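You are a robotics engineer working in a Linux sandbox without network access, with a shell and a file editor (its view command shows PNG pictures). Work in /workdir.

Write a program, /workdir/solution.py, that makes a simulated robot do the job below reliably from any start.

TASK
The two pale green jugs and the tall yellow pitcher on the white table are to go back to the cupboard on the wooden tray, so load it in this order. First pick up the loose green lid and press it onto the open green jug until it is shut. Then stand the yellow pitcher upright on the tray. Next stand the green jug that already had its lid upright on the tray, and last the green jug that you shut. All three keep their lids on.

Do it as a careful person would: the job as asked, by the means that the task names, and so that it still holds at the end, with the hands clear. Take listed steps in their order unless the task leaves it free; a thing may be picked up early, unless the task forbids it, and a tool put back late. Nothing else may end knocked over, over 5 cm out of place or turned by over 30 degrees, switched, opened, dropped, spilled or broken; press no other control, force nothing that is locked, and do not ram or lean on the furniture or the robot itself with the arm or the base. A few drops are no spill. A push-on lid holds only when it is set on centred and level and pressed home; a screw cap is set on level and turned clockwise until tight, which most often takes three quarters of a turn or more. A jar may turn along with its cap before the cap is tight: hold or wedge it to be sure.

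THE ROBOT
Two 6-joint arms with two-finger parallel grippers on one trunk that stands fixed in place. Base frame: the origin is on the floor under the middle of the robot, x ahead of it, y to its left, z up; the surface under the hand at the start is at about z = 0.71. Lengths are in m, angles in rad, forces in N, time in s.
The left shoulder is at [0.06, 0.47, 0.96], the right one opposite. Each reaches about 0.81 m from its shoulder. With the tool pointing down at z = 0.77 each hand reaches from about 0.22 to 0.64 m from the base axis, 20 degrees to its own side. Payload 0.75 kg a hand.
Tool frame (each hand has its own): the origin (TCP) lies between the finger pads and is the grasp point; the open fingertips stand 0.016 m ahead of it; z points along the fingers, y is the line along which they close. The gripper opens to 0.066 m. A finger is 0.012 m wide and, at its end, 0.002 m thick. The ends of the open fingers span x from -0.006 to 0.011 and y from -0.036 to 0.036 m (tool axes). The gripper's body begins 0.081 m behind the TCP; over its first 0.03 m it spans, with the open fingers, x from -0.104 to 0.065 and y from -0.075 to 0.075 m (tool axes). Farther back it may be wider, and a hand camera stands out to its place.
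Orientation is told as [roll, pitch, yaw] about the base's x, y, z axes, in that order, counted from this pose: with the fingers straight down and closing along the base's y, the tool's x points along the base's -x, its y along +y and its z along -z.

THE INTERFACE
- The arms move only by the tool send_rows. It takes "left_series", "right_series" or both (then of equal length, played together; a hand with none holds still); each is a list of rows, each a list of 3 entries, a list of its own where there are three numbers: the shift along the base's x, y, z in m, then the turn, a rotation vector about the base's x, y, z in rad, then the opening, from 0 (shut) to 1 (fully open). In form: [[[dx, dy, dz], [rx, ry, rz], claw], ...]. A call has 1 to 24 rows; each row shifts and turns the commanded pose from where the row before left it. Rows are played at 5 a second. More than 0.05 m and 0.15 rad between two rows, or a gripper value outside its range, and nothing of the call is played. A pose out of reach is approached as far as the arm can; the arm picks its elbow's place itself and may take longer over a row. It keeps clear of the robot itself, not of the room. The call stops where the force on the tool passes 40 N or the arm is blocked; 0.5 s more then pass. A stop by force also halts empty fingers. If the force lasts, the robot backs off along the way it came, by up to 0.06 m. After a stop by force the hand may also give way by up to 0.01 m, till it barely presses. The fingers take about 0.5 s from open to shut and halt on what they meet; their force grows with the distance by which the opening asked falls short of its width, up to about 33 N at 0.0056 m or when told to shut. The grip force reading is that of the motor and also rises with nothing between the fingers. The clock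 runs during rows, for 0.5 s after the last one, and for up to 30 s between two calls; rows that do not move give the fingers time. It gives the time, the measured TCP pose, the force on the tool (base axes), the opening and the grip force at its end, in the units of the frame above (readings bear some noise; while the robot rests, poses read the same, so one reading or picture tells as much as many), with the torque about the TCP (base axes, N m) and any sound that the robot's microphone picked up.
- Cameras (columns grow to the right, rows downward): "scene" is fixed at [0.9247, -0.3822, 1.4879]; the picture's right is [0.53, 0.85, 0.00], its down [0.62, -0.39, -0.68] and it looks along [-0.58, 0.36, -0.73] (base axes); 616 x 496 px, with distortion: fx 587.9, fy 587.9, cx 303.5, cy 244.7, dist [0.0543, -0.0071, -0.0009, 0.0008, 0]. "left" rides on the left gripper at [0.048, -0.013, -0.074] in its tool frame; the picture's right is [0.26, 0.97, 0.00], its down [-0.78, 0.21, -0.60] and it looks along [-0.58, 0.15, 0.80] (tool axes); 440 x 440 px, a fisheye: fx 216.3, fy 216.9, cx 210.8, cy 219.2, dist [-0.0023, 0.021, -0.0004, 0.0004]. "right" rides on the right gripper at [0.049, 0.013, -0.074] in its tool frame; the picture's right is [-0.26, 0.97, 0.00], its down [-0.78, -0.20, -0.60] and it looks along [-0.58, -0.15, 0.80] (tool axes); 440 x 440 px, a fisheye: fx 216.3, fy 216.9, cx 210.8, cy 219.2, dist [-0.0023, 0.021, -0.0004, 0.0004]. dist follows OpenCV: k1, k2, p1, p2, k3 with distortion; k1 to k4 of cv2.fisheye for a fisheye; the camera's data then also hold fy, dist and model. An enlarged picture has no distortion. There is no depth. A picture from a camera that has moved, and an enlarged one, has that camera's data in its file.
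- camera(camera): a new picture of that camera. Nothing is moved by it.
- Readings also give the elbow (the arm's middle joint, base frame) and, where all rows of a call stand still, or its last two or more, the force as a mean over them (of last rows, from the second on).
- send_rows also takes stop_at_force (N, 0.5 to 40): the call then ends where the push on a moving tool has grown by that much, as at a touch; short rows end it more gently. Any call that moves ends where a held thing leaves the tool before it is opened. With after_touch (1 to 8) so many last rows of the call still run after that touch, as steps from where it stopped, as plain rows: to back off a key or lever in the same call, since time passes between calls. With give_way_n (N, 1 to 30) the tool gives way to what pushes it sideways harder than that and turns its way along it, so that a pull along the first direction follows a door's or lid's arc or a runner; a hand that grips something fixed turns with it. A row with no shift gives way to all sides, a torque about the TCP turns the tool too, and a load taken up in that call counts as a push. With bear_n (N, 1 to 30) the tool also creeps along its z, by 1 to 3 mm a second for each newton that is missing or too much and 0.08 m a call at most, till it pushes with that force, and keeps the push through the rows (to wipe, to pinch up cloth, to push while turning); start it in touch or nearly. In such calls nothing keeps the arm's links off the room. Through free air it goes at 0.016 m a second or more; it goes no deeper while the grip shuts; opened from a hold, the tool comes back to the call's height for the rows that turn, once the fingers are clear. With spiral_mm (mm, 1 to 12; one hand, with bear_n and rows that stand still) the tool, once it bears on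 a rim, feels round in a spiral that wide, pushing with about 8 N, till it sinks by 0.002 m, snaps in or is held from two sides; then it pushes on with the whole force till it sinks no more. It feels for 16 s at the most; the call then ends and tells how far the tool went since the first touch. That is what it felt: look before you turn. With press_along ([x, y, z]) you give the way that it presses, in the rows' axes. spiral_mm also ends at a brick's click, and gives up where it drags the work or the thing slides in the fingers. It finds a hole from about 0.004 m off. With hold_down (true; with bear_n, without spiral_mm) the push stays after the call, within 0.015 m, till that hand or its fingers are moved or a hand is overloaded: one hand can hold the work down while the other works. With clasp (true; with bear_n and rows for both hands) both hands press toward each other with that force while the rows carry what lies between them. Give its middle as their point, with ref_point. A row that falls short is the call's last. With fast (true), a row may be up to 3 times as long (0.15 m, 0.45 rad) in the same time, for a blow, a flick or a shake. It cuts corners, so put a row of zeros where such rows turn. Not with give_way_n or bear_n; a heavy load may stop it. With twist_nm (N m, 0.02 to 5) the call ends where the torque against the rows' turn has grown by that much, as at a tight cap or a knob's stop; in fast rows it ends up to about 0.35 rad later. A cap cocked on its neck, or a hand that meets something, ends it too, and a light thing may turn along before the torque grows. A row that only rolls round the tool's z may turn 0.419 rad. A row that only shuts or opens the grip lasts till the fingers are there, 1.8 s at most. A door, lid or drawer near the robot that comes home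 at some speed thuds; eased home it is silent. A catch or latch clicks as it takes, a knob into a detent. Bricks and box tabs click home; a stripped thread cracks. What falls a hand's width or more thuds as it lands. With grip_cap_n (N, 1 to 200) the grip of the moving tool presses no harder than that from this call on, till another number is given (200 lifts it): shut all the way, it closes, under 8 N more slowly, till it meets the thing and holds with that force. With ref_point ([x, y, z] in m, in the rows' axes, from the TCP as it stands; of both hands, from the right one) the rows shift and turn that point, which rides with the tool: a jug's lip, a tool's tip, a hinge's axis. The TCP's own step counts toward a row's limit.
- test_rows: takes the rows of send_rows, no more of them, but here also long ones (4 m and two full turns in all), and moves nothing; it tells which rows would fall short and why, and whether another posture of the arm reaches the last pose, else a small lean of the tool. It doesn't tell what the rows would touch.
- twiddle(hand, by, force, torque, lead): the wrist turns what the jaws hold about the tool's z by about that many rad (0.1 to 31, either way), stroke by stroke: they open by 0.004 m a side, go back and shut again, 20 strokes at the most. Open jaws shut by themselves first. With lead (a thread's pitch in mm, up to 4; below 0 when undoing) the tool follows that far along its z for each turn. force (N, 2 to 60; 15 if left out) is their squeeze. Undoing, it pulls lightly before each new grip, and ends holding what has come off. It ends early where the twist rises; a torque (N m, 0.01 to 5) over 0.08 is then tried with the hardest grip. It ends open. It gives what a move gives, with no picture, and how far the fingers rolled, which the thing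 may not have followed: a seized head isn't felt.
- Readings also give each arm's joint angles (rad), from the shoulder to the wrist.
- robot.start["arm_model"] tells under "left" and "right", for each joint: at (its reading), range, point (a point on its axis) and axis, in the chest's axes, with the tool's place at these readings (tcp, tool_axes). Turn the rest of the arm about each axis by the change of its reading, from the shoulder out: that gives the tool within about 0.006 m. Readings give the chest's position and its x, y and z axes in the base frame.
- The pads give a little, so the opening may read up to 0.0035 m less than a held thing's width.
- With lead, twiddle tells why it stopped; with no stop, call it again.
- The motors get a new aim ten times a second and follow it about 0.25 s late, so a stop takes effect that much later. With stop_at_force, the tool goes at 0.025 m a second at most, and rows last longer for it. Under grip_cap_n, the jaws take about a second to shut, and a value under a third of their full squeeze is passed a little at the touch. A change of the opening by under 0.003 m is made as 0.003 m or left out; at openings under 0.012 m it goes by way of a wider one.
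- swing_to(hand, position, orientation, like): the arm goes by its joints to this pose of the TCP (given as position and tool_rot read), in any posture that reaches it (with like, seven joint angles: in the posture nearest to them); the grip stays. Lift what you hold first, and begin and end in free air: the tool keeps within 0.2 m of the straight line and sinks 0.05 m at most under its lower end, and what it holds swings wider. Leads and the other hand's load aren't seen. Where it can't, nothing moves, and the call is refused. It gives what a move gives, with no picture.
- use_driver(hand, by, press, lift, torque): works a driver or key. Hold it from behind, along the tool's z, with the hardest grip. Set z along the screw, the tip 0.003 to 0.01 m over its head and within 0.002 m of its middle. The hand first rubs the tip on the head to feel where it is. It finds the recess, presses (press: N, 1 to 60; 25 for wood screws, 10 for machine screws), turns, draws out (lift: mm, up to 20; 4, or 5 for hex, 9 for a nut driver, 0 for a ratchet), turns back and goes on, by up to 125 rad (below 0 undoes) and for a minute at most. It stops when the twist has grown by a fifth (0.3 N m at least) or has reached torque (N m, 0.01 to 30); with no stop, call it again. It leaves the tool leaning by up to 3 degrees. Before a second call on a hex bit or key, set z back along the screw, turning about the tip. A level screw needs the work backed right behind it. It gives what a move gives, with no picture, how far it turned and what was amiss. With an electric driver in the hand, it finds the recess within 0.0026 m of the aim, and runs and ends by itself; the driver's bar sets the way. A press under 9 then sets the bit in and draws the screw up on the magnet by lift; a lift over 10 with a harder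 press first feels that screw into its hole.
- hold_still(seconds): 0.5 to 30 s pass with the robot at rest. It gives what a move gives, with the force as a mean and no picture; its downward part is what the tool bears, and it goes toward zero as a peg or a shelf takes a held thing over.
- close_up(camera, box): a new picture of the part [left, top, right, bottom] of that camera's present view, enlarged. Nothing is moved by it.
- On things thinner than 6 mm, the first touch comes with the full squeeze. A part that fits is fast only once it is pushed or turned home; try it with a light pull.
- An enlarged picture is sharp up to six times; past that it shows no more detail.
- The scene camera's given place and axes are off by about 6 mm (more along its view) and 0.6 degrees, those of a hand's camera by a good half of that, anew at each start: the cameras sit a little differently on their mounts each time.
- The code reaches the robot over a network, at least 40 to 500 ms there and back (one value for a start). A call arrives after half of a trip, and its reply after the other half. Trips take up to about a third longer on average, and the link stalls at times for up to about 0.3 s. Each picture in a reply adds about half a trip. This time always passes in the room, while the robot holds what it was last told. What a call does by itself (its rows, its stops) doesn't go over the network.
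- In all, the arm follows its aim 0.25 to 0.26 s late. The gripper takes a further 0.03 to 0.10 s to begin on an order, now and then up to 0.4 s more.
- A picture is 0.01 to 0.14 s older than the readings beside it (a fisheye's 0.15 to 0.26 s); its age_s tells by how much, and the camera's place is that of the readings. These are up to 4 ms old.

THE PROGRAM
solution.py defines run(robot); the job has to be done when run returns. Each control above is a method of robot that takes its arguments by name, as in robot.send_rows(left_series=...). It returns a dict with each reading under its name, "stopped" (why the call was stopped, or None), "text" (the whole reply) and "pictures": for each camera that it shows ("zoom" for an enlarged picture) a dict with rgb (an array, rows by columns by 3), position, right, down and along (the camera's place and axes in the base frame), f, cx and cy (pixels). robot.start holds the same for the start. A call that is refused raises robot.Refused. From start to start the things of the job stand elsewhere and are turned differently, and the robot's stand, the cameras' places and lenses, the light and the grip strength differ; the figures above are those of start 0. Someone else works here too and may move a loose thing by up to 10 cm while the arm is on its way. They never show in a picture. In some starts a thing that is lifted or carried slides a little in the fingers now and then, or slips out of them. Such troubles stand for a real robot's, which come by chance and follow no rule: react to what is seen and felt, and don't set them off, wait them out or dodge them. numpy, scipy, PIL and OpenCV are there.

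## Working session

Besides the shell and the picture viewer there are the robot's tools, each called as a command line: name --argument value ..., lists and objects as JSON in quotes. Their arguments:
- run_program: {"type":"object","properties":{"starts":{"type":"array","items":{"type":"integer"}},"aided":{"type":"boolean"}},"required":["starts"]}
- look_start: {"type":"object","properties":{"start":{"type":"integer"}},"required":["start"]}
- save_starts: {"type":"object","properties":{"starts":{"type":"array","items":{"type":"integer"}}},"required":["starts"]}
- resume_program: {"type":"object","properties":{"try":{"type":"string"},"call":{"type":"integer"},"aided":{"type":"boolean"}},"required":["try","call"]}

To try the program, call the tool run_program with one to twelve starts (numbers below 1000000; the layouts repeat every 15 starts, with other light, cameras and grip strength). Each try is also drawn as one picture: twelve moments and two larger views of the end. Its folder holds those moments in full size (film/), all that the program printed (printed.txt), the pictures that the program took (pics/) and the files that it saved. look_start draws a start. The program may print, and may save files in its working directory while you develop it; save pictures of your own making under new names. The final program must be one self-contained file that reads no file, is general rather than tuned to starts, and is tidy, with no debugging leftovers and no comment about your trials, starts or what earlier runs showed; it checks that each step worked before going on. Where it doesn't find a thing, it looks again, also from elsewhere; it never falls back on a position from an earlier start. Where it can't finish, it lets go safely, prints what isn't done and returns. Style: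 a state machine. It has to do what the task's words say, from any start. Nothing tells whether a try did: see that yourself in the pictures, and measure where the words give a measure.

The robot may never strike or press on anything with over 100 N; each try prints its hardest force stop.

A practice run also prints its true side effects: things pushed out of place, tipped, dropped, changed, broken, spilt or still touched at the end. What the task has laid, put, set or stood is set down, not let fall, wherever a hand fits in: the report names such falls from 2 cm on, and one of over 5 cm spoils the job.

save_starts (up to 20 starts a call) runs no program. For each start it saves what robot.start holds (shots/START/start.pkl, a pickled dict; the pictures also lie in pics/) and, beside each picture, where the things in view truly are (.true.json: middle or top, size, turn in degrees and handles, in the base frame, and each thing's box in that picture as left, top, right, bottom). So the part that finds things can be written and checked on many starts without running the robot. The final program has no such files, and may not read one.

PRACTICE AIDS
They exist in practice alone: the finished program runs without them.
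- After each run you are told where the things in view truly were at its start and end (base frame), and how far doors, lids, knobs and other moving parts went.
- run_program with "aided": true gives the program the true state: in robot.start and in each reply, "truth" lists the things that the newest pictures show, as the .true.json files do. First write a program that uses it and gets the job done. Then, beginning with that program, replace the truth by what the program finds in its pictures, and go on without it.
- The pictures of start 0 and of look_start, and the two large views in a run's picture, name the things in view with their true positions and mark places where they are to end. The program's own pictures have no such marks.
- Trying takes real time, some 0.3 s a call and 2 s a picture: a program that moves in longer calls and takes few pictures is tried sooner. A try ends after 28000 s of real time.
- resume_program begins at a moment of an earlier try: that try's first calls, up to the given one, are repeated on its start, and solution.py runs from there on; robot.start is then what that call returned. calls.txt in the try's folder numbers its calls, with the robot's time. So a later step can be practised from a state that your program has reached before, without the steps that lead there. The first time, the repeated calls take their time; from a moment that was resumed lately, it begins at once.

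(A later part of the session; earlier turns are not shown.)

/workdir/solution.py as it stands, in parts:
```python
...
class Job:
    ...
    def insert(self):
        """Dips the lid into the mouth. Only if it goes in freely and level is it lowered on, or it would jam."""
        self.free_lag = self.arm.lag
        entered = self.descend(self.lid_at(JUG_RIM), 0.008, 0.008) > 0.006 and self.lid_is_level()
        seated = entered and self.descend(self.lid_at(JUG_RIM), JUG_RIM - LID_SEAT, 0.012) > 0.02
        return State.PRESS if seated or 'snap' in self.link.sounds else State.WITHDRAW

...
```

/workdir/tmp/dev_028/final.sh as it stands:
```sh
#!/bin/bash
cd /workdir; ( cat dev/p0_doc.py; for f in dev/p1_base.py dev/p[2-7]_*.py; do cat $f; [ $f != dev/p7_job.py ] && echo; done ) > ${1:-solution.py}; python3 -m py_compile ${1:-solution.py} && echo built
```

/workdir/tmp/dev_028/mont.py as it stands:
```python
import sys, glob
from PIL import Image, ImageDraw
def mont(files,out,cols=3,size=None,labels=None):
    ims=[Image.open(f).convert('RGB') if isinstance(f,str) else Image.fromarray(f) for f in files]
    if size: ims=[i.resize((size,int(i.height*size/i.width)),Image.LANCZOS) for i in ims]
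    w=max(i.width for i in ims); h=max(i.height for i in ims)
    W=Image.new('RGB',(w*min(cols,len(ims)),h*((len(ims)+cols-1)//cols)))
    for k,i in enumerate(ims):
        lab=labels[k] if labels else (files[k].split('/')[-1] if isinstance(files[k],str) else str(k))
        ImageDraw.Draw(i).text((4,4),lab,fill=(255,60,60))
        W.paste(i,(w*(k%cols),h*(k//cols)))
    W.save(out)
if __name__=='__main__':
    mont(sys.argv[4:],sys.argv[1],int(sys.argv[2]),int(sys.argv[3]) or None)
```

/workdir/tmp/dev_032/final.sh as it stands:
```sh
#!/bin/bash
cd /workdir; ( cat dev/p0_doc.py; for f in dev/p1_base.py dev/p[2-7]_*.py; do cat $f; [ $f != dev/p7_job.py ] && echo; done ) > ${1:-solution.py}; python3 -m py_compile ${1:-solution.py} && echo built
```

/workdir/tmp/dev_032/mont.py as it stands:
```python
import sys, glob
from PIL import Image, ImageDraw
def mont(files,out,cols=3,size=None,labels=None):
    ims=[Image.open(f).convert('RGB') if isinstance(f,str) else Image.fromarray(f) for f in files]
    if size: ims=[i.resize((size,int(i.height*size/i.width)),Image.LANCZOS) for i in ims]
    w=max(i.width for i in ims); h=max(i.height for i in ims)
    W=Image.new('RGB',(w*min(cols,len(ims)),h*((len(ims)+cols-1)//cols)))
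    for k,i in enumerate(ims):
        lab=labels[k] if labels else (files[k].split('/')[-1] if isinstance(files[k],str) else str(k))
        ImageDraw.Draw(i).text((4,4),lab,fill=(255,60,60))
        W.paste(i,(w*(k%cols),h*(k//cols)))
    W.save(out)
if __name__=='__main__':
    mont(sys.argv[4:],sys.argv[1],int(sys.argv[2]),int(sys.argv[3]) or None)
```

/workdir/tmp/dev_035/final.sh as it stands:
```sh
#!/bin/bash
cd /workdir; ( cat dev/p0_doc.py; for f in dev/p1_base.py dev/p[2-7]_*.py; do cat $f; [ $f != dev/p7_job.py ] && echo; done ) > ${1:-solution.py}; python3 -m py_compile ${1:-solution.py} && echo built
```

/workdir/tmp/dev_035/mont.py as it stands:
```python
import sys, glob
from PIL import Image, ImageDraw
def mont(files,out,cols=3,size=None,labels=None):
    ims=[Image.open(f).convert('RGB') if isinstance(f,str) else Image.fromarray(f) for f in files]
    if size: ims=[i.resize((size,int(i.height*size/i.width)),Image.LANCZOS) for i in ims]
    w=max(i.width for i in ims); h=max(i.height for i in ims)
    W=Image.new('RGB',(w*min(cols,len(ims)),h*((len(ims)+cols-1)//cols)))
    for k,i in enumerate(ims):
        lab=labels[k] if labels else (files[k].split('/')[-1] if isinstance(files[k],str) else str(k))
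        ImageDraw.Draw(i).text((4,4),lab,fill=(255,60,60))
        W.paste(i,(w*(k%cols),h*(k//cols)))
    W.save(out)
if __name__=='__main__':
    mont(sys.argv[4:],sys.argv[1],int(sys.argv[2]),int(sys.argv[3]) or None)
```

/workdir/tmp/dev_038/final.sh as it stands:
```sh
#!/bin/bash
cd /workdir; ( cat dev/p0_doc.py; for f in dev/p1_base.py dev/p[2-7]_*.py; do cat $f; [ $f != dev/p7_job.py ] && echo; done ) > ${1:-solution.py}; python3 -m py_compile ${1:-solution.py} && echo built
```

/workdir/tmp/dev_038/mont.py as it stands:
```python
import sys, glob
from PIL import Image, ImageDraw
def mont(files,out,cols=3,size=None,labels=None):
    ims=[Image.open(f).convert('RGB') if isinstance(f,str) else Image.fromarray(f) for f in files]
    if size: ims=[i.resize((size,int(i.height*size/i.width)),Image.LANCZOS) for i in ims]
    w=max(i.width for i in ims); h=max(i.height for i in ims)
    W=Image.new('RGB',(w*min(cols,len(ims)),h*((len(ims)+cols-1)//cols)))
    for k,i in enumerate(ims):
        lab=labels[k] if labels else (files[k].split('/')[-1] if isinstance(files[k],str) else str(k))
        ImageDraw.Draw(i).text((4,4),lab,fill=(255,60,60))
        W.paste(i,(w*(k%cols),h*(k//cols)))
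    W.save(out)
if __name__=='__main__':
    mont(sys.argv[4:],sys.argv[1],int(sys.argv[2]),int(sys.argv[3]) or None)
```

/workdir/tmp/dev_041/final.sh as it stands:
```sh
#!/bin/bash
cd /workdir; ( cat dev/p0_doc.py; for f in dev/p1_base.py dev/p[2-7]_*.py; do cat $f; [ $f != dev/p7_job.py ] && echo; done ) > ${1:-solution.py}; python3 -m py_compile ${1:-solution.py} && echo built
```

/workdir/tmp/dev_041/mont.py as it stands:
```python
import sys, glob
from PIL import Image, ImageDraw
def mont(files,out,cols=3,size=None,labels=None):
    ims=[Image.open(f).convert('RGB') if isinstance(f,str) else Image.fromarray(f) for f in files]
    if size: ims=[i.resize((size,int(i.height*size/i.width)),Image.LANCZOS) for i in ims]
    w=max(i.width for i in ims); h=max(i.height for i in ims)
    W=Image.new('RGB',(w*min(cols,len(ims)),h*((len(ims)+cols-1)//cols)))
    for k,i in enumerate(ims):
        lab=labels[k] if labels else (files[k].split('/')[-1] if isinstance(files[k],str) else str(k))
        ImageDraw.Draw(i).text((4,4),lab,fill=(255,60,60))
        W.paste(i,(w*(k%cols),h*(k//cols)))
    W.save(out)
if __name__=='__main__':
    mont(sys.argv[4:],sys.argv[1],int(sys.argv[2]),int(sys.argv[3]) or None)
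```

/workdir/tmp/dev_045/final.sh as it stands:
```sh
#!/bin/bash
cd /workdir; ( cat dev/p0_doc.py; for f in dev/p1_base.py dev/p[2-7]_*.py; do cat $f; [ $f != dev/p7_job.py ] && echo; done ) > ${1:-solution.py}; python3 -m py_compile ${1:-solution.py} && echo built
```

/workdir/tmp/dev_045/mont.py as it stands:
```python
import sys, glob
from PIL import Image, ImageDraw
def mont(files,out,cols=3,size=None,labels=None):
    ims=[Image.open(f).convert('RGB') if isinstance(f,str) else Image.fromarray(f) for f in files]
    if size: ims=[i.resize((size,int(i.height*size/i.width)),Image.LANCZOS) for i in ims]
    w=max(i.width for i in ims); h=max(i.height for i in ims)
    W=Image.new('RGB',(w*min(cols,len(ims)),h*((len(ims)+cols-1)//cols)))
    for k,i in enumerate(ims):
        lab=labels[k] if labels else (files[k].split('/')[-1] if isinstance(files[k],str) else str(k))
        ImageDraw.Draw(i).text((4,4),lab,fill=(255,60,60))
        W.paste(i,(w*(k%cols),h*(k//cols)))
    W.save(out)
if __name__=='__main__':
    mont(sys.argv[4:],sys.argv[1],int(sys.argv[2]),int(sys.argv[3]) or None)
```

run_program --starts '[5005,474610,3010,4000,3000,870015]' --aided true

```text
start 5005: the program ran to its end; ended at 359 s after 247 calls; force stops 0; side effects: none; picture: runs/059_start5005/film.png
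truly, at the start (base frame, m): jug middle [0.431, -0.303, 0.797], turned -90.0 degrees; pitcher middle [0.639, -0.293, 0.826], turned -90.0 degrees; tray top [0.54, -0.073, 0.719], turned 0.0 degrees; jug middle [0.386, 0.225, 0.797], turned -46.0 degrees; jug lid middle [0.4, 0.238, 0.882], turned -46.0 degrees; jug lid middle [0.48, -0.073, 0.745], turned -90.0 degrees; pitcher lid middle [0.66, -0.293, 0.938], turned -90.0 degrees; wooden tray middle [0.54, -0.073, 0.741], turned 0.0 degrees
truly, at the end (base frame, m): jug middle [0.401, -0.136, 0.806], turned -79.0 degrees; pitcher middle [0.64, -0.118, 0.835], turned -76.0 degrees; tray top [0.54, -0.073, 0.719], turned 0.0 degrees; jug middle [0.523, 0.003, 0.806], turned -150.0 degrees

start 474610: the program ran to its end; ended at 409 s after 245 calls; force stops 0; side effects: none; picture: runs/059_start474610/film.png
truly, at the start (base frame, m): jug middle [0.43, -0.303, 0.797], turned -90.0 degrees; pitcher middle [0.639, -0.293, 0.826], turned -90.0 degrees; tray top [0.54, -0.073, 0.719], turned 0.0 degrees; jug middle [0.386, 0.224, 0.797], turned -46.0 degrees; jug lid middle [0.4, 0.238, 0.882], turned -46.0 degrees; pitcher lid middle [0.66, -0.293, 0.938], turned -90.0 degrees; jug lid middle [0.48, -0.073, 0.745], turned -90.0 degrees; wooden tray middle [0.54, -0.073, 0.741], turned 0.0 degrees
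truly, at the end (base frame, m): jug middle [0.41, -0.134, 0.806], turned -76.0 degrees; pitcher middle [0.624, -0.116, 0.835], turned -76.0 degrees; tray top [0.54, -0.073, 0.719], turned 0.0 degrees; jug middle [0.51, 0.005, 0.806], turned -148.0 degrees

start 3010: the program ran to its end; ended at 363 s after 271 calls; force stops 0; side effects: none; picture: runs/059_start3010/film.png
truly, at the start (base frame, m): jug middle [0.43, -0.303, 0.797], turned -90.0 degrees; pitcher middle [0.639, -0.293, 0.826], turned -90.0 degrees; tray top [0.54, -0.073, 0.719], turned 0.0 degrees; jug middle [0.386, 0.224, 0.797], turned -46.0 degrees; jug lid middle [0.4, 0.238, 0.882], turned -46.0 degrees; jug lid middle [0.48, -0.073, 0.745], turned -90.0 degrees; pitcher lid middle [0.66, -0.293, 0.938], turned -90.0 degrees; wooden tray middle [0.54, -0.073, 0.741], turned 0.0 degrees
truly, at the end (base frame, m): jug middle [0.405, -0.139, 0.806], turned -77.0 degrees; pitcher middle [0.619, -0.117, 0.835], turned -77.0 degrees; tray top [0.54, -0.073, 0.719], turned 0.0 degrees; jug middle [0.502, 0.002, 0.806], turned -149.0 degrees

start 4000: the program ran to its end; ended at 388 s after 288 calls; force stops 0; side effects: none; picture: runs/059_start4000/film.png
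truly, at the start (base frame, m): jug middle [0.431, -0.303, 0.797], turned -90.0 degrees; pitcher middle [0.639, -0.293, 0.826], turned -90.0 degrees; tray top [0.54, -0.073, 0.719], turned 0.0 degrees; jug middle [0.386, 0.225, 0.797], turned -46.0 degrees; jug lid middle [0.4, 0.238, 0.882], turned -46.0 degrees; jug lid middle [0.48, -0.073, 0.745], turned -90.0 degrees; wooden tray middle [0.54, -0.073, 0.741], turned 0.0 degrees; pitcher lid middle [0.66, -0.293, 0.938], turned -90.0 degrees
truly, at the end (base frame, m): jug middle [0.406, -0.136, 0.806], turned -75.0 degrees; pitcher middle [0.62, -0.12, 0.835], turned -75.0 degrees; tray top [0.54, -0.073, 0.719], turned 0.0 degrees; jug middle [0.508, 0.003, 0.806], turned -149.0 degrees

start 3000: the program ran to its end; ended at 362 s after 278 calls; force stops 0; side effects: none; picture: runs/059_start3000/film.png
truly, at the start (base frame, m): jug middle [0.38, -0.235, 0.797], turned -90.0 degrees; pitcher middle [0.589, -0.225, 0.826], turned -90.0 degrees; tray top [0.49, -0.005, 0.719], turned 0.0 degrees; jug middle [0.35, 0.243, 0.797], turned 164.0 degrees; jug lid middle [0.344, 0.224, 0.882], turned 164.0 degrees; pitcher lid middle [0.61, -0.225, 0.938], turned -90.0 degrees; jug lid middle [0.43, -0.005, 0.745], turned -90.0 degrees; wooden tray middle [0.49, -0.005, 0.741], turned 0.0 degrees
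truly, at the end (base frame, m): jug middle [0.355, -0.071, 0.806], turned -62.0 degrees; pitcher middle [0.573, -0.055, 0.835], turned -60.0 degrees; tray top [0.49, -0.005, 0.719], turned 0.0 degrees; jug middle [0.454, 0.07, 0.806], turned -144.0 degrees

start 870015: the program ran to its end; ended at 379 s after 241 calls; force stops 0; side effects: none; picture: runs/059_start870015/film.png
truly, at the start (base frame, m): jug middle [0.38, -0.235, 0.797], turned -90.0 degrees; pitcher middle [0.589, -0.225, 0.826], turned -90.0 degrees; tray top [0.49, -0.005, 0.719], turned 0.0 degrees; jug middle [0.35, 0.243, 0.797], turned 164.0 degrees; jug lid middle [0.344, 0.224, 0.882], turned 164.0 degrees; pitcher lid middle [0.61, -0.225, 0.938], turned -90.0 degrees; jug lid middle [0.43, -0.005, 0.745], turned -90.0 degrees; wooden tray middle [0.49, -0.005, 0.741], turned 0.0 degrees
truly, at the end (base frame, m): jug middle [0.356, -0.074, 0.806], turned -61.0 degrees; pitcher middle [0.57, -0.054, 0.835], turned -61.0 degrees; tray top [0.49, -0.005, 0.719], turned 0.0 degrees; jug middle [0.453, 0.072, 0.806], turned -143.0 degrees
```

```bash
cd /workdir; for r in runs/059*; do echo $r; awk '/^   grasp/{g=$0} /^TAKE lidded/{print g; p=1} p&&/^(LIFT|LOWER|RECOVER|RELEASE|   descend)|left|right/{print} /^CHOOSE/{p=0}' $r/log.txt | sed 's/[-+][PTO][^ ]*\( [-0-9.]* [-0-9]*)\)\?//g' | cut -c1-120; done; grep -h "descend below" runs/059*/log.txt | tr -d 'a-z' | tr '\n' ';' | tr -s ' '
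```

```text
runs/059_start3000
   grasp left 1 lean 50 U skew 23 handle v -1.4
  o075 left 1.2s   +J(-3.5 6.5 1) 
LIFT lidded jug call 187 t 237 w 0.0077
  o078 left 0.4s   -J(-2.0 8.1 z0.0 t1.2/1.0 1) 
LOWER lidded jug call 193 t 245 w 0.0077
  o081 left 0.5s   -J(0.3 7.3 z-0.9 t0.1/0.0 1) 
  o084 left 0.5s   -J(0.4 5.9 z1.3 t0.4/0.0 0) 
   descend below -0.3 strain 3.4
RELEASE lidded jug call 210 t 259 w 0.0077
  o087 left 1.1s   +J(-1.1 7.1 1) 
runs/059_start3010
   grasp left 1 lean 35 U skew -32 handle v -2.2
  o075 left 1.3s   +J(0.6 -2.8 -1) 
LIFT lidded jug call 182 t 237 w 0.0087
  o078 left 0.4s   -J(-3.9 -15.6 z-0.4 t8.9/8.0 -2) 
LOWER lidded jug call 188 t 247 w 0.0076
  o081 left 0.3s   -J(6.0 -0.6 z5.3 t1.4/1.0 1) 
  o084 left 0.2s   -J(4.2 -2.7 z5.8 t0.2/1.0 2) 
   descend below -4.6 strain 5.1
RELEASE lidded jug call 204 t 259 w 0.0076
  o087 left 1.5s   +J(0.2 -3.0 -1) 
runs/059_start4000
   grasp left 1 lean 35 U skew -32 handle v -2.2
  o077 left 1.0s   +J(0.8 -5.6 -1) 
LIFT lidded jug call 195 t 254 w 0.0090
  o080 left 0.4s   -J(-5.5 -17.1 z-0.3 t8.5/8.0 -1) 
LOWER lidded jug call 201 t 264 w 0.0076
  o083 left 0.5s   -J(-0.1 -6.0 z-1.0 t0.5/0.0 1) 
  o086 left 0.6s   -J(0.8 -5.8 z1.0 t0.2/1.0 1) 
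   descend below 1.5 strain 8.6
RELEASE lidded jug call 220 t 280 w 0.0076
  o089 left 1.8s   +J(-0.6 -5.3 -1) 
runs/059_start474610
   grasp left 1 lean 35 U skew -32 handle v -2.2
  o065 left 1.1s   +J(-1.7 -5.1 -1) 
LIFT lidded jug call 153 t 252 w 0.0085
  o068 left 0.3s   -J(-4.5 -20.9 z0.9 t8.7/9.0 -4) 
LOWER lidded jug call 160 t 265 w 0.0074
  o071 left 0.6s   -J(-4.9 -7.4 z1.4 t0.7/1.0 -2) 
  o074 left 0.3s   -J(-3.9 -8.2 z2.8 t0.4/1.0 -2) 
   descend below -2.1 strain 5.1
RELEASE lidded jug call 177 t 284 w 0.0074
  o077 left 1.3s   +J(-3.2 -5.6 -1) 
runs/059_start5005
   grasp left 1 lean 35 U skew -32 handle v -2.2
  o065 left 1.1s   +J(-1.8 -3.2 -1) 
LIFT lidded jug call 156 t 223 w 0.0087
  o068 left 0.5s   -J(-7.4 -14.1 z0.4 t8.5/8.0 -1) 
LOWER lidded jug call 162 t 233 w 0.0076
  o071 left 0.5s   -J(3.8 -1.1 z3.1 t1.4/1.0 1) 
  o074 left 0.5s   -J(2.7 -4.2 z5.9 t0.4/1.0 1) 
   descend below -3.9 strain 7.0
RELEASE lidded jug call 179 t 248 w 0.0076
  o077 left 1.6s   +J(-0.9 -2.7 0) 
runs/059_start870015
   grasp left 1 lean 50 U skew 23 handle v -1.8
  o062 left 1.1s   +J(2.1 3.5 0) 
LIFT lidded jug call 148 t 235 w 0.0076
  o065 left 0.3s   -J(1.3 4.3 z-0.4 t1.0/1.0 2) 
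LOWER lidded jug call 154 t 245 w 0.0076
  o068 left 0.5s   -J(3.1 3.6 z0.2 t0.6/1.0 -0) 
  o071 left 0.6s   -J(4.0 3.3 z0.3 t0.2/0.0 -1) 
   descend below 1.1 strain 8.8
RELEASE lidded jug call 173 t 264 w 0.0076
  o074 left 1.2s   +J(2.3 4.3 1) 
 7.7 9.1; 7.8 -1.3; 25.2 0.8; 2.8 6.4; -0.3 3.4; 3.1 9.9; 7.5 9.5; 8.1 -2.2; 24.6 4.6; 0.9 8.1; -4.6 5.1; 2.6 8.4; 4.2 9.7; 8.1 1.0; 25.1 1.0; 4.4 7.7; 1.5 8.6; 2.8 9.5; 8.0 2.0; 24.9 0.9; 1.8 7.8; -2.1 5.1; 3.5 9.0; 10.1 -1.1; 25.1 3.7; 2.7 6.6; -3.9 7.0; 2.2 9.6; 9.1 -1.3; 24.8 1.6; 1.8 4.0; 1.1 8.8; 2.1 8.9;
```

```bash
cd /workdir; dev/final.sh; cp solution.py tmp/final_060.py; awk 'length>120' solution.py | wc -l; diff tmp/final_046.py solution.py; python -m pyflakes solution.py 2>&1 | head
```

```text
built
0
1187c1187
<         """Grips on the handle's upright bar, with one finger through the loop."""
---
>         """Grips on the handle's upright bar, with one finger through the loop; steep ones lower, to clear its top."""
1189,1190c1189,1190
<         bar = np.array([radius, 0, height])
<         holds = [(Pose(bar, rot_y(slant) @ pointing(way * np.pi / 2, lean, roll)),
---
>         bar = Pose([radius, 0, height], rot_y(slant))
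>         holds = [(bar @ Pose(-0.07 * max(1.05 - lean, 0) * UP, pointing(way * np.pi / 2, lean, roll)),
1193c1193
<         return self.grasps(name, bar, holds, no_handle=name)
---
>         return self.grasps(name, bar.p, holds, no_handle=name)
1504c1504
<         first_lag = free_lag = self.arm.lag
---
>         lags, free_lag = [self.arm.lag] * 4, self.arm.lag
1506a1507
>             lags.append(self.arm.lag)
1508,1509c1509,1511
<                 free_lag = self.arm.lag
<             if height + depth < 0.001 or self.arm.strain(free_lag) > most_strain or self.arm.strain(first_lag) > 0.035:
---
>                 free_lag = lags[-1]
>             strain = max(self.arm.strain(free_lag), self.arm.strain(lags[-5]))  # the touch may come early
>             if height + depth < 0.001 or strain > most_strain or self.arm.strain(lags[0]) > 0.02:
python3.13: No module named pyflakes
```

run_program --starts '[312472,153743,587891,262306,468283,24558,911226,142952,44339,609436,830270,302991]'

```text
start 312472: the program ran to its end; ended at 409 s after 261 calls; force stops 0; side effects: none; picture: runs/060_start312472/film.png
truly, at the start (base frame, m): jug middle [0.302, -0.095, 0.797], turned -135.0 degrees; pitcher middle [0.456, -0.235, 0.826], turned -135.0 degrees; tray top [0.542, -0.01, 0.719], turned -45.0 degrees; jug middle [0.611, 0.333, 0.797], turned 129.0 degrees; pitcher lid middle [0.471, -0.25, 0.938], turned -135.0 degrees; jug lid middle [0.499, 0.033, 0.745], turned -135.0 degrees; wooden tray middle [0.542, -0.01, 0.741], turned -45.0 degrees; jug lid middle [0.596, 0.32, 0.882], turned 129.0 degrees
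truly, at the end (base frame, m): jug middle [0.403, 0.046, 0.806], turned -124.0 degrees; pitcher middle [0.57, -0.109, 0.835], turned -76.0 degrees; tray top [0.542, -0.01, 0.719], turned -45.0 degrees; jug middle [0.582, 0.062, 0.806], turned 121.0 degrees

start 153743: the program ran to its end; ended at 433 s after 264 calls; force stops 0; side effects: none; picture: runs/060_start153743/film.png
truly, at the start (base frame, m): jug middle [0.43, -0.334, 0.797], turned -90.0 degrees; pitcher middle [0.639, -0.324, 0.826], turned -90.0 degrees; tray top [0.54, -0.104, 0.719], turned 0.0 degrees; jug middle [0.374, 0.235, 0.797], turned 159.0 degrees; jug lid middle [0.367, 0.217, 0.882], turned 159.0 degrees; jug lid middle [0.48, -0.104, 0.745], turned -90.0 degrees; wooden tray middle [0.54, -0.104, 0.741], turned 0.0 degrees; pitcher lid middle [0.66, -0.324, 0.938], turned -90.0 degrees
truly, at the end (base frame, m): jug middle [0.405, -0.168, 0.806], turned -66.0 degrees; pitcher middle [0.642, -0.145, 0.835], turned -78.0 degrees; tray top [0.54, -0.104, 0.719], turned 0.0 degrees; jug middle [0.536, -0.037, 0.806], turned 116.0 degrees

start 587891: the program ran to its end; ended at 394 s after 256 calls; force stops 0; side effects: none; picture: runs/060_start587891/film.png
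truly, at the start (base frame, m): jug middle [0.296, -0.101, 0.797], turned -135.0 degrees; pitcher middle [0.45, -0.241, 0.826], turned -135.0 degrees; tray top [0.536, -0.016, 0.719], turned -45.0 degrees; jug middle [0.692, 0.332, 0.797], turned 111.0 degrees; pitcher lid middle [0.465, -0.256, 0.938], turned -135.0 degrees; jug lid middle [0.494, 0.027, 0.745], turned -135.0 degrees; wooden tray middle [0.536, -0.016, 0.741], turned -45.0 degrees; jug lid middle [0.674, 0.325, 0.882], turned 111.0 degrees
truly, at the end (base frame, m): jug middle [0.397, 0.042, 0.806], turned -126.0 degrees; pitcher middle [0.566, -0.115, 0.835], turned -75.0 degrees; tray top [0.536, -0.016, 0.719], turned -45.0 degrees; jug middle [0.583, 0.037, 0.806], turned 66.0 degrees

start 262306: the program ran to its end; ended at 408 s after 251 calls; force stops 0; side effects: none; picture: runs/060_start262306/film.png
truly, at the start (base frame, m): jug middle [0.431, -0.374, 0.797], turned -90.0 degrees; pitcher middle [0.639, -0.364, 0.826], turned -90.0 degrees; tray top [0.54, -0.144, 0.719], turned 0.0 degrees; jug middle [0.402, 0.113, 0.797], turned 146.0 degrees; jug lid middle [0.391, 0.097, 0.882], turned 146.0 degrees; jug lid middle [0.48, -0.144, 0.745], turned -90.0 degrees; pitcher lid middle [0.66, -0.364, 0.938], turned -90.0 degrees; wooden tray middle [0.54, -0.144, 0.741], turned 0.0 degrees
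truly, at the end (base frame, m): jug middle [0.405, -0.209, 0.806], turned -76.0 degrees; pitcher middle [0.633, -0.202, 0.835], turned -32.0 degrees; tray top [0.54, -0.144, 0.719], turned 0.0 degrees; jug middle [0.52, -0.064, 0.806], turned 167.0 degrees

start 468283: the program ran to its end; ended at 347 s after 245 calls; force stops 0; side effects: none; picture: runs/060_start468283/film.png
truly, at the start (base frame, m): jug middle [0.431, -0.298, 0.797], turned -90.0 degrees; pitcher middle [0.639, -0.288, 0.826], turned -90.0 degrees; tray top [0.54, -0.068, 0.719], turned 0.0 degrees; jug middle [0.393, 0.232, 0.797], turned -127.0 degrees; jug lid middle [0.409, 0.22, 0.882], turned -127.0 degrees; jug lid middle [0.48, -0.068, 0.745], turned -90.0 degrees; pitcher lid middle [0.66, -0.288, 0.938], turned -90.0 degrees; wooden tray middle [0.54, -0.068, 0.741], turned 0.0 degrees
truly, at the end (base frame, m): jug middle [0.402, -0.131, 0.806], turned -74.0 degrees; pitcher middle [0.619, -0.113, 0.835], turned -77.0 degrees; tray top [0.54, -0.068, 0.719], turned 0.0 degrees; jug middle [0.5, -0.001, 0.806], turned -108.0 degrees

start 24558: the program ran to its end; ended at 349 s after 247 calls; force stops 0; side effects: none; picture: runs/060_start24558/film.png
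truly, at the start (base frame, m): jug middle [0.431, -0.272, 0.797], turned -90.0 degrees; pitcher middle [0.639, -0.262, 0.826], turned -90.0 degrees; tray top [0.54, -0.042, 0.719], turned 0.0 degrees; jug middle [0.391, 0.214, 0.797], turned -105.0 degrees; jug lid middle [0.41, 0.209, 0.882], turned -105.0 degrees; pitcher lid middle [0.66, -0.262, 0.938], turned -90.0 degrees; jug lid middle [0.48, -0.042, 0.745], turned -90.0 degrees; wooden tray middle [0.54, -0.042, 0.741], turned 0.0 degrees
truly, at the end (base frame, m): jug middle [0.404, -0.112, 0.806], turned -59.0 degrees; pitcher middle [0.62, -0.086, 0.835], turned -76.0 degrees; tray top [0.54, -0.042, 0.719], turned 0.0 degrees; jug middle [0.504, 0.027, 0.806], turned -104.0 degrees

start 911226: the program ran to its end; ended at 468 s after 243 calls; force stops 0; side effects: none; picture: runs/060_start911226/film.png
truly, at the start (base frame, m): jug middle [0.38, -0.237, 0.797], turned -90.0 degrees; pitcher middle [0.589, -0.227, 0.826], turned -90.0 degrees; tray top [0.49, -0.007, 0.719], turned 0.0 degrees; jug middle [0.322, 0.268, 0.797], turned 114.0 degrees; jug lid middle [0.304, 0.26, 0.882], turned 114.0 degrees; pitcher lid middle [0.61, -0.227, 0.938], turned -90.0 degrees; jug lid middle [0.43, -0.007, 0.745], turned -90.0 degrees; wooden tray middle [0.49, -0.007, 0.741], turned 0.0 degrees
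truly, at the end (base frame, m): jug middle [0.354, -0.067, 0.806], turned -63.0 degrees; pitcher middle [0.572, -0.048, 0.835], turned -79.0 degrees; tray top [0.49, -0.007, 0.719], turned 0.0 degrees; jug middle [0.485, 0.061, 0.806], turned 114.0 degrees

start 142952: the program ran to its end; ended at 493 s after 312 calls; force stops 0; side effects: none; picture: runs/060_start142952/film.png
truly, at the start (base frame, m): jug middle [0.338, -0.14, 0.797], turned -135.0 degrees; pitcher middle [0.493, -0.281, 0.826], turned -135.0 degrees; tray top [0.578, -0.055, 0.719], turned -45.0 degrees; jug middle [0.662, 0.242, 0.797], turned -34.0 degrees; pitcher lid middle [0.508, -0.296, 0.938], turned -135.0 degrees; jug lid middle [0.536, -0.013, 0.745], turned -135.0 degrees; wooden tray middle [0.578, -0.055, 0.741], turned -45.0 degrees
truly, at the end (base frame, m): jug middle [0.441, 0.0, 0.806], turned -130.0 degrees; pitcher middle [0.603, -0.153, 0.835], turned -75.0 degrees; tray top [0.578, -0.055, 0.719], turned -45.0 degrees; jug middle [0.598, -0.01, 0.806], turned -34.0 degrees

start 44339: the program ran to its end; ended at 406 s after 284 calls; force stops 0; side effects: none; picture: runs/060_start44339/film.png
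truly, at the start (base frame, m): jug middle [0.381, -0.261, 0.797], turned -90.0 degrees; pitcher middle [0.589, -0.251, 0.826], turned -90.0 degrees; tray top [0.49, -0.031, 0.719], turned 0.0 degrees; jug middle [0.369, 0.238, 0.797], turned 46.0 degrees; jug lid middle [0.355, 0.252, 0.882], turned 46.0 degrees; pitcher lid middle [0.61, -0.251, 0.938], turned -90.0 degrees; jug lid middle [0.43, -0.031, 0.745], turned -90.0 degrees; wooden tray middle [0.49, -0.031, 0.741], turned 0.0 degrees
truly, at the end (base frame, m): jug middle [0.357, -0.096, 0.806], turned -61.0 degrees; pitcher middle [0.573, -0.074, 0.835], turned -63.0 degrees; tray top [0.49, -0.031, 0.719], turned 0.0 degrees; jug middle [0.491, 0.034, 0.806], turned 101.0 degrees

start 609436: the program ran to its end; ended at 400 s after 258 calls; force stops 0; side effects: none; picture: runs/060_start609436/film.png
truly, at the start (base frame, m): jug middle [0.431, -0.374, 0.797], turned -90.0 degrees; pitcher middle [0.639, -0.364, 0.826], turned -90.0 degrees; tray top [0.54, -0.144, 0.719], turned 0.0 degrees; jug middle [0.402, 0.113, 0.797], turned 146.0 degrees; jug lid middle [0.391, 0.097, 0.882], turned 146.0 degrees; pitcher lid middle [0.66, -0.364, 0.938], turned -90.0 degrees; jug lid middle [0.48, -0.144, 0.745], turned -90.0 degrees; wooden tray middle [0.54, -0.144, 0.741], turned 0.0 degrees
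truly, at the end (base frame, m): jug middle [0.404, -0.21, 0.806], turned -75.0 degrees; pitcher middle [0.638, -0.191, 0.835], turned -75.0 degrees; tray top [0.54, -0.144, 0.719], turned 0.0 degrees; jug middle [0.524, -0.067, 0.806], turned 167.0 degrees

start 830270: the program ran to its end; ended at 478 s after 326 calls; force stops 0; side effects: none; picture: runs/060_start830270/film.png
truly, at the start (base frame, m): jug middle [0.431, -0.39, 0.797], turned -90.0 degrees; pitcher middle [0.639, -0.38, 0.826], turned -90.0 degrees; tray top [0.54, -0.16, 0.719], turned 0.0 degrees; jug middle [0.422, 0.143, 0.797], turned 143.0 degrees; jug lid middle [0.41, 0.127, 0.882], turned 143.0 degrees; pitcher lid middle [0.66, -0.38, 0.938], turned -90.0 degrees; jug lid middle [0.48, -0.16, 0.745], turned -90.0 degrees
truly, at the end (base frame, m): jug middle [0.41, -0.222, 0.806], turned -78.0 degrees; pitcher middle [0.642, -0.202, 0.835], turned -78.0 degrees; tray top [0.54, -0.16, 0.719], turned 0.0 degrees; jug middle [0.525, -0.077, 0.806], turned 159.0 degrees; jug lid middle [0.429, -0.218, 0.891], turned -66.0 degrees
lower: a pose is out of reach

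start 302991: the program ran to its end; ended at 356 s after 255 calls; force stops 0; side effects: none; picture: runs/060_start302991/film.png
truly, at the start (base frame, m): jug middle [0.381, -0.237, 0.797], turned -90.0 degrees; pitcher middle [0.589, -0.227, 0.826], turned -90.0 degrees; tray top [0.49, -0.007, 0.719], turned 0.0 degrees; jug middle [0.322, 0.268, 0.797], turned 114.0 degrees; pitcher lid middle [0.61, -0.227, 0.938], turned -90.0 degrees; jug lid middle [0.304, 0.26, 0.882], turned 114.0 degrees; jug lid middle [0.43, -0.007, 0.745], turned -90.0 degrees; wooden tray middle [0.49, -0.007, 0.741], turned 0.0 degrees
truly, at the end (base frame, m): jug middle [0.355, -0.074, 0.806], turned -73.0 degrees; pitcher middle [0.591, -0.051, 0.835], turned -76.0 degrees; tray top [0.49, -0.007, 0.719], turned 0.0 degrees; jug middle [0.486, 0.059, 0.806], turned 113.0 degrees
```

run_program --starts '[863220,514522,175059,773629,515219,103451,63508,924797,584380,854243,697323,839412]'

```text
start 863220: the program ran to its end; ended at 395 s after 246 calls; force stops 0; side effects: none; picture: runs/061_start863220/film.png
truly, at the start (base frame, m): jug middle [0.38, -0.235, 0.797], turned -90.0 degrees; pitcher middle [0.589, -0.225, 0.826], turned -90.0 degrees; tray top [0.49, -0.005, 0.719], turned 0.0 degrees; jug middle [0.35, 0.243, 0.797], turned 164.0 degrees; jug lid middle [0.344, 0.224, 0.882], turned 164.0 degrees; jug lid middle [0.43, -0.005, 0.745], turned -90.0 degrees; wooden tray middle [0.49, -0.005, 0.741], turned 0.0 degrees; pitcher lid middle [0.61, -0.225, 0.938], turned -90.0 degrees
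truly, at the end (base frame, m): jug middle [0.356, -0.073, 0.806], turned -61.0 degrees; pitcher middle [0.571, -0.056, 0.835], turned -61.0 degrees; tray top [0.49, -0.005, 0.719], turned 0.0 degrees; jug middle [0.454, 0.069, 0.806], turned -146.0 degrees

start 514522: the program ran to its end; ended at 452 s after 249 calls; force stops 0; side effects: none; picture: runs/061_start514522/film.png
truly, at the start (base frame, m): jug middle [0.302, -0.095, 0.797], turned -135.0 degrees; pitcher middle [0.456, -0.235, 0.826], turned -135.0 degrees; tray top [0.542, -0.01, 0.719], turned -45.0 degrees; jug middle [0.611, 0.333, 0.797], turned 129.0 degrees; pitcher lid middle [0.471, -0.25, 0.938], turned -135.0 degrees; jug lid middle [0.499, 0.033, 0.745], turned -135.0 degrees; jug lid middle [0.596, 0.32, 0.882], turned 129.0 degrees; wooden tray middle [0.542, -0.01, 0.741], turned -45.0 degrees
truly, at the end (base frame, m): jug middle [0.404, 0.044, 0.806], turned -125.0 degrees; pitcher middle [0.566, -0.11, 0.835], turned -74.0 degrees; tray top [0.542, -0.01, 0.719], turned -45.0 degrees; jug middle [0.584, 0.061, 0.806], turned 127.0 degrees

start 175059: the program ran to its end; ended at 409 s after 275 calls; force stops 0; side effects: none; picture: runs/061_start175059/film.png
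truly, at the start (base frame, m): jug middle [0.431, -0.394, 0.797], turned -90.0 degrees; pitcher middle [0.639, -0.384, 0.826], turned -90.0 degrees; tray top [0.54, -0.164, 0.719], turned 0.0 degrees; jug middle [0.393, 0.135, 0.797], turned -132.0 degrees; jug lid middle [0.407, 0.122, 0.882], turned -132.0 degrees; jug lid middle [0.48, -0.164, 0.745], turned -90.0 degrees; pitcher lid middle [0.66, -0.384, 0.938], turned -90.0 degrees; wooden tray middle [0.54, -0.164, 0.741], turned 0.0 degrees
truly, at the end (base frame, m): jug middle [0.406, -0.232, 0.806], turned -59.0 degrees; pitcher middle [0.622, -0.206, 0.835], turned -78.0 degrees; tray top [0.54, -0.164, 0.719], turned 0.0 degrees; jug middle [0.501, -0.104, 0.806], turned -81.0 degrees; jug lid middle [0.422, -0.222, 0.891], turned -46.0 degrees

start 773629: the program ran to its end; ended at 375 s after 249 calls; force stops 0; side effects: none; picture: runs/061_start773629/film.png
truly, at the start (base frame, m): jug middle [0.43, -0.328, 0.797], turned -90.0 degrees; pitcher middle [0.639, -0.318, 0.826], turned -90.0 degrees; tray top [0.54, -0.098, 0.719], turned 0.0 degrees; jug middle [0.402, 0.233, 0.797], turned -67.0 degrees; jug lid middle [0.42, 0.241, 0.882], turned -67.0 degrees; jug lid middle [0.48, -0.098, 0.745], turned -90.0 degrees; wooden tray middle [0.54, -0.098, 0.741], turned 0.0 degrees; pitcher lid middle [0.66, -0.318, 0.938], turned -90.0 degrees
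truly, at the end (base frame, m): jug middle [0.406, -0.167, 0.806], turned -60.0 degrees; pitcher middle [0.62, -0.142, 0.835], turned -78.0 degrees; tray top [0.54, -0.098, 0.719], turned 0.0 degrees; jug middle [0.503, -0.036, 0.806], turned -97.0 degrees

start 515219: the program ran to its end; ended at 377 s after 258 calls; force stops 0; side effects: none; picture: runs/061_start515219/film.png
truly, at the start (base frame, m): jug middle [0.38, -0.261, 0.797], turned -90.0 degrees; pitcher middle [0.589, -0.251, 0.826], turned -90.0 degrees; tray top [0.49, -0.031, 0.719], turned 0.0 degrees; jug middle [0.369, 0.238, 0.797], turned 46.0 degrees; pitcher lid middle [0.61, -0.251, 0.938], turned -90.0 degrees; jug lid middle [0.355, 0.252, 0.882], turned 46.0 degrees; jug lid middle [0.43, -0.031, 0.745], turned -90.0 degrees; wooden tray middle [0.49, -0.031, 0.741], turned 0.0 degrees
truly, at the end (base frame, m): jug middle [0.352, -0.098, 0.806], turned -65.0 degrees; pitcher middle [0.572, -0.082, 0.835], turned -60.0 degrees; tray top [0.49, -0.031, 0.719], turned 0.0 degrees; jug middle [0.488, 0.034, 0.806], turned 103.0 degrees

start 103451: the program ran to its end; ended at 403 s after 246 calls; force stops 0; side effects: none; picture: runs/061_start103451/film.png
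truly, at the start (base frame, m): jug middle [0.296, -0.101, 0.797], turned -135.0 degrees; pitcher middle [0.45, -0.241, 0.826], turned -135.0 degrees; tray top [0.536, -0.015, 0.719], turned -45.0 degrees; jug middle [0.692, 0.332, 0.797], turned 111.0 degrees; pitcher lid middle [0.465, -0.256, 0.938], turned -135.0 degrees; jug lid middle [0.494, 0.027, 0.745], turned -135.0 degrees; wooden tray middle [0.536, -0.015, 0.741], turned -45.0 degrees; jug lid middle [0.674, 0.325, 0.882], turned 111.0 degrees
truly, at the end (base frame, m): jug middle [0.397, 0.039, 0.806], turned -125.0 degrees; pitcher middle [0.559, -0.114, 0.835], turned -75.0 degrees; tray top [0.536, -0.015, 0.719], turned -45.0 degrees; jug middle [0.578, 0.039, 0.806], turned 68.0 degrees

start 63508: the program ran to its end; ended at 357 s after 254 calls; force stops 0; side effects: none; picture: runs/061_start63508/film.png
truly, at the start (base frame, m): jug middle [0.43, -0.298, 0.797], turned -90.0 degrees; pitcher middle [0.639, -0.288, 0.826], turned -90.0 degrees; tray top [0.54, -0.068, 0.719], turned 0.0 degrees; jug middle [0.394, 0.232, 0.797], turned -127.0 degrees; jug lid middle [0.409, 0.22, 0.882], turned -127.0 degrees; jug lid middle [0.48, -0.068, 0.745], turned -90.0 degrees; pitcher lid middle [0.66, -0.288, 0.938], turned -90.0 degrees; wooden tray middle [0.54, -0.068, 0.741], turned 0.0 degrees
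truly, at the end (base frame, m): jug middle [0.407, -0.136, 0.806], turned -60.0 degrees; pitcher middle [0.619, -0.113, 0.835], turned -76.0 degrees; tray top [0.54, -0.068, 0.719], turned 0.0 degrees; jug middle [0.5, -0.002, 0.806], turned -107.0 degrees

start 924797: the program ran to its end; ended at 369 s after 259 calls; force stops 0; side effects: none; picture: runs/061_start924797/film.png
truly, at the start (base frame, m): jug middle [0.338, -0.14, 0.797], turned -135.0 degrees; pitcher middle [0.493, -0.281, 0.826], turned -135.0 degrees; tray top [0.578, -0.055, 0.719], turned -45.0 degrees; jug middle [0.662, 0.242, 0.797], turned -34.0 degrees; pitcher lid middle [0.508, -0.296, 0.938], turned -135.0 degrees; jug lid middle [0.536, -0.013, 0.745], turned -135.0 degrees; wooden tray middle [0.578, -0.055, 0.741], turned -45.0 degrees; jug lid middle [0.672, 0.258, 0.882], turned -34.0 degrees
truly, at the end (base frame, m): jug middle [0.439, -0.001, 0.806], turned -125.0 degrees; pitcher middle [0.601, -0.151, 0.835], turned -97.0 degrees; tray top [0.578, -0.055, 0.719], turned -45.0 degrees; jug middle [0.596, -0.01, 0.806], turned -32.0 degrees

start 584380: the program ran to its end; ended at 427 s after 245 calls; force stops 0; side effects: none; picture: runs/061_start584380/film.png
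truly, at the start (base frame, m): jug middle [0.431, -0.303, 0.797], turned -90.0 degrees; pitcher middle [0.639, -0.293, 0.826], turned -90.0 degrees; tray top [0.54, -0.073, 0.719], turned 0.0 degrees; jug middle [0.386, 0.225, 0.797], turned -46.0 degrees; pitcher lid middle [0.66, -0.293, 0.938], turned -90.0 degrees; jug lid middle [0.4, 0.238, 0.882], turned -46.0 degrees; jug lid middle [0.48, -0.073, 0.745], turned -90.0 degrees; wooden tray middle [0.54, -0.073, 0.741], turned 0.0 degrees
truly, at the end (base frame, m): jug middle [0.402, -0.138, 0.806], turned -75.0 degrees; pitcher middle [0.623, -0.118, 0.835], turned -75.0 degrees; tray top [0.54, -0.073, 0.719], turned 0.0 degrees; jug middle [0.501, 0.004, 0.806], turned -146.0 degrees

start 854243: the program ran to its end; ended at 382 s after 252 calls; force stops 0; side effects: none; picture: runs/061_start854243/film.png
truly, at the start (base frame, m): jug middle [0.431, -0.334, 0.797], turned -90.0 degrees; pitcher middle [0.639, -0.324, 0.826], turned -90.0 degrees; tray top [0.54, -0.104, 0.719], turned 0.0 degrees; jug middle [0.374, 0.235, 0.797], turned 159.0 degrees; jug lid middle [0.367, 0.217, 0.882], turned 159.0 degrees; jug lid middle [0.48, -0.104, 0.745], turned -90.0 degrees; pitcher lid middle [0.66, -0.324, 0.938], turned -90.0 degrees; wooden tray middle [0.54, -0.104, 0.741], turned 0.0 degrees
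truly, at the end (base frame, m): jug middle [0.409, -0.169, 0.806], turned -60.0 degrees; pitcher middle [0.641, -0.15, 0.835], turned -74.0 degrees; tray top [0.54, -0.104, 0.719], turned 0.0 degrees; jug middle [0.534, -0.034, 0.806], turned 116.0 degrees

start 697323: the program ran to its end; ended at 430 s after 258 calls; force stops 0; side effects: none; picture: runs/061_start697323/film.png
truly, at the start (base frame, m): jug middle [0.43, -0.272, 0.797], turned -90.0 degrees; pitcher middle [0.639, -0.262, 0.826], turned -90.0 degrees; tray top [0.54, -0.042, 0.719], turned 0.0 degrees; jug middle [0.391, 0.214, 0.797], turned -105.0 degrees; jug lid middle [0.41, 0.209, 0.882], turned -105.0 degrees; jug lid middle [0.48, -0.042, 0.745], turned -90.0 degrees; wooden tray middle [0.54, -0.042, 0.741], turned 0.0 degrees; pitcher lid middle [0.66, -0.262, 0.938], turned -90.0 degrees
truly, at the end (base frame, m): jug middle [0.402, -0.107, 0.806], turned -75.0 degrees; pitcher middle [0.619, -0.086, 0.835], turned -76.0 degrees; tray top [0.54, -0.042, 0.719], turned 0.0 degrees; jug middle [0.5, 0.023, 0.806], turned -104.0 degrees

start 839412: the program ran to its end; ended at 365 s after 261 calls; force stops 0; side effects: none; picture: runs/061_start839412/film.png
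truly, at the start (base frame, m): jug middle [0.43, -0.333, 0.797], turned -90.0 degrees; pitcher middle [0.639, -0.323, 0.826], turned -90.0 degrees; tray top [0.54, -0.103, 0.719], turned 0.0 degrees; jug middle [0.414, 0.158, 0.797], turned 8.0 degrees; jug lid middle [0.411, 0.177, 0.882], turned 8.0 degrees; pitcher lid middle [0.66, -0.323, 0.938], turned -90.0 degrees; jug lid middle [0.48, -0.103, 0.745], turned -90.0 degrees; wooden tray middle [0.54, -0.103, 0.741], turned 0.0 degrees
truly, at the end (base frame, m): jug middle [0.401, -0.17, 0.806], turned -59.0 degrees; pitcher middle [0.639, -0.146, 0.835], turned -75.0 degrees; tray top [0.54, -0.103, 0.719], turned 0.0 degrees; jug middle [0.55, -0.055, 0.806], turned -25.0 degrees
```

```bash
cd /workdir; python - <<'E'
import glob,sys
sys.path.insert(0,'dev')
from mont import mont
fs=[];ls=[]
for d in sorted(glob.glob('runs/060_*')+glob.glob('runs/061_*')):
    f=sorted(glob.glob(d+'/pics/*_scene.png'))[-1]; fs.append(f); ls.append(d[5:])
mont(fs,'tmp/m.png',6,330,ls)
E
for d in runs/060_* runs/061_*; do [ -s $d/printed.txt ] && echo $d $(cat $d/printed.txt); done; cmp solution.py tmp/final_060.py
```

```text
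runs/060_start830270 lower: a pose is out of reach
```

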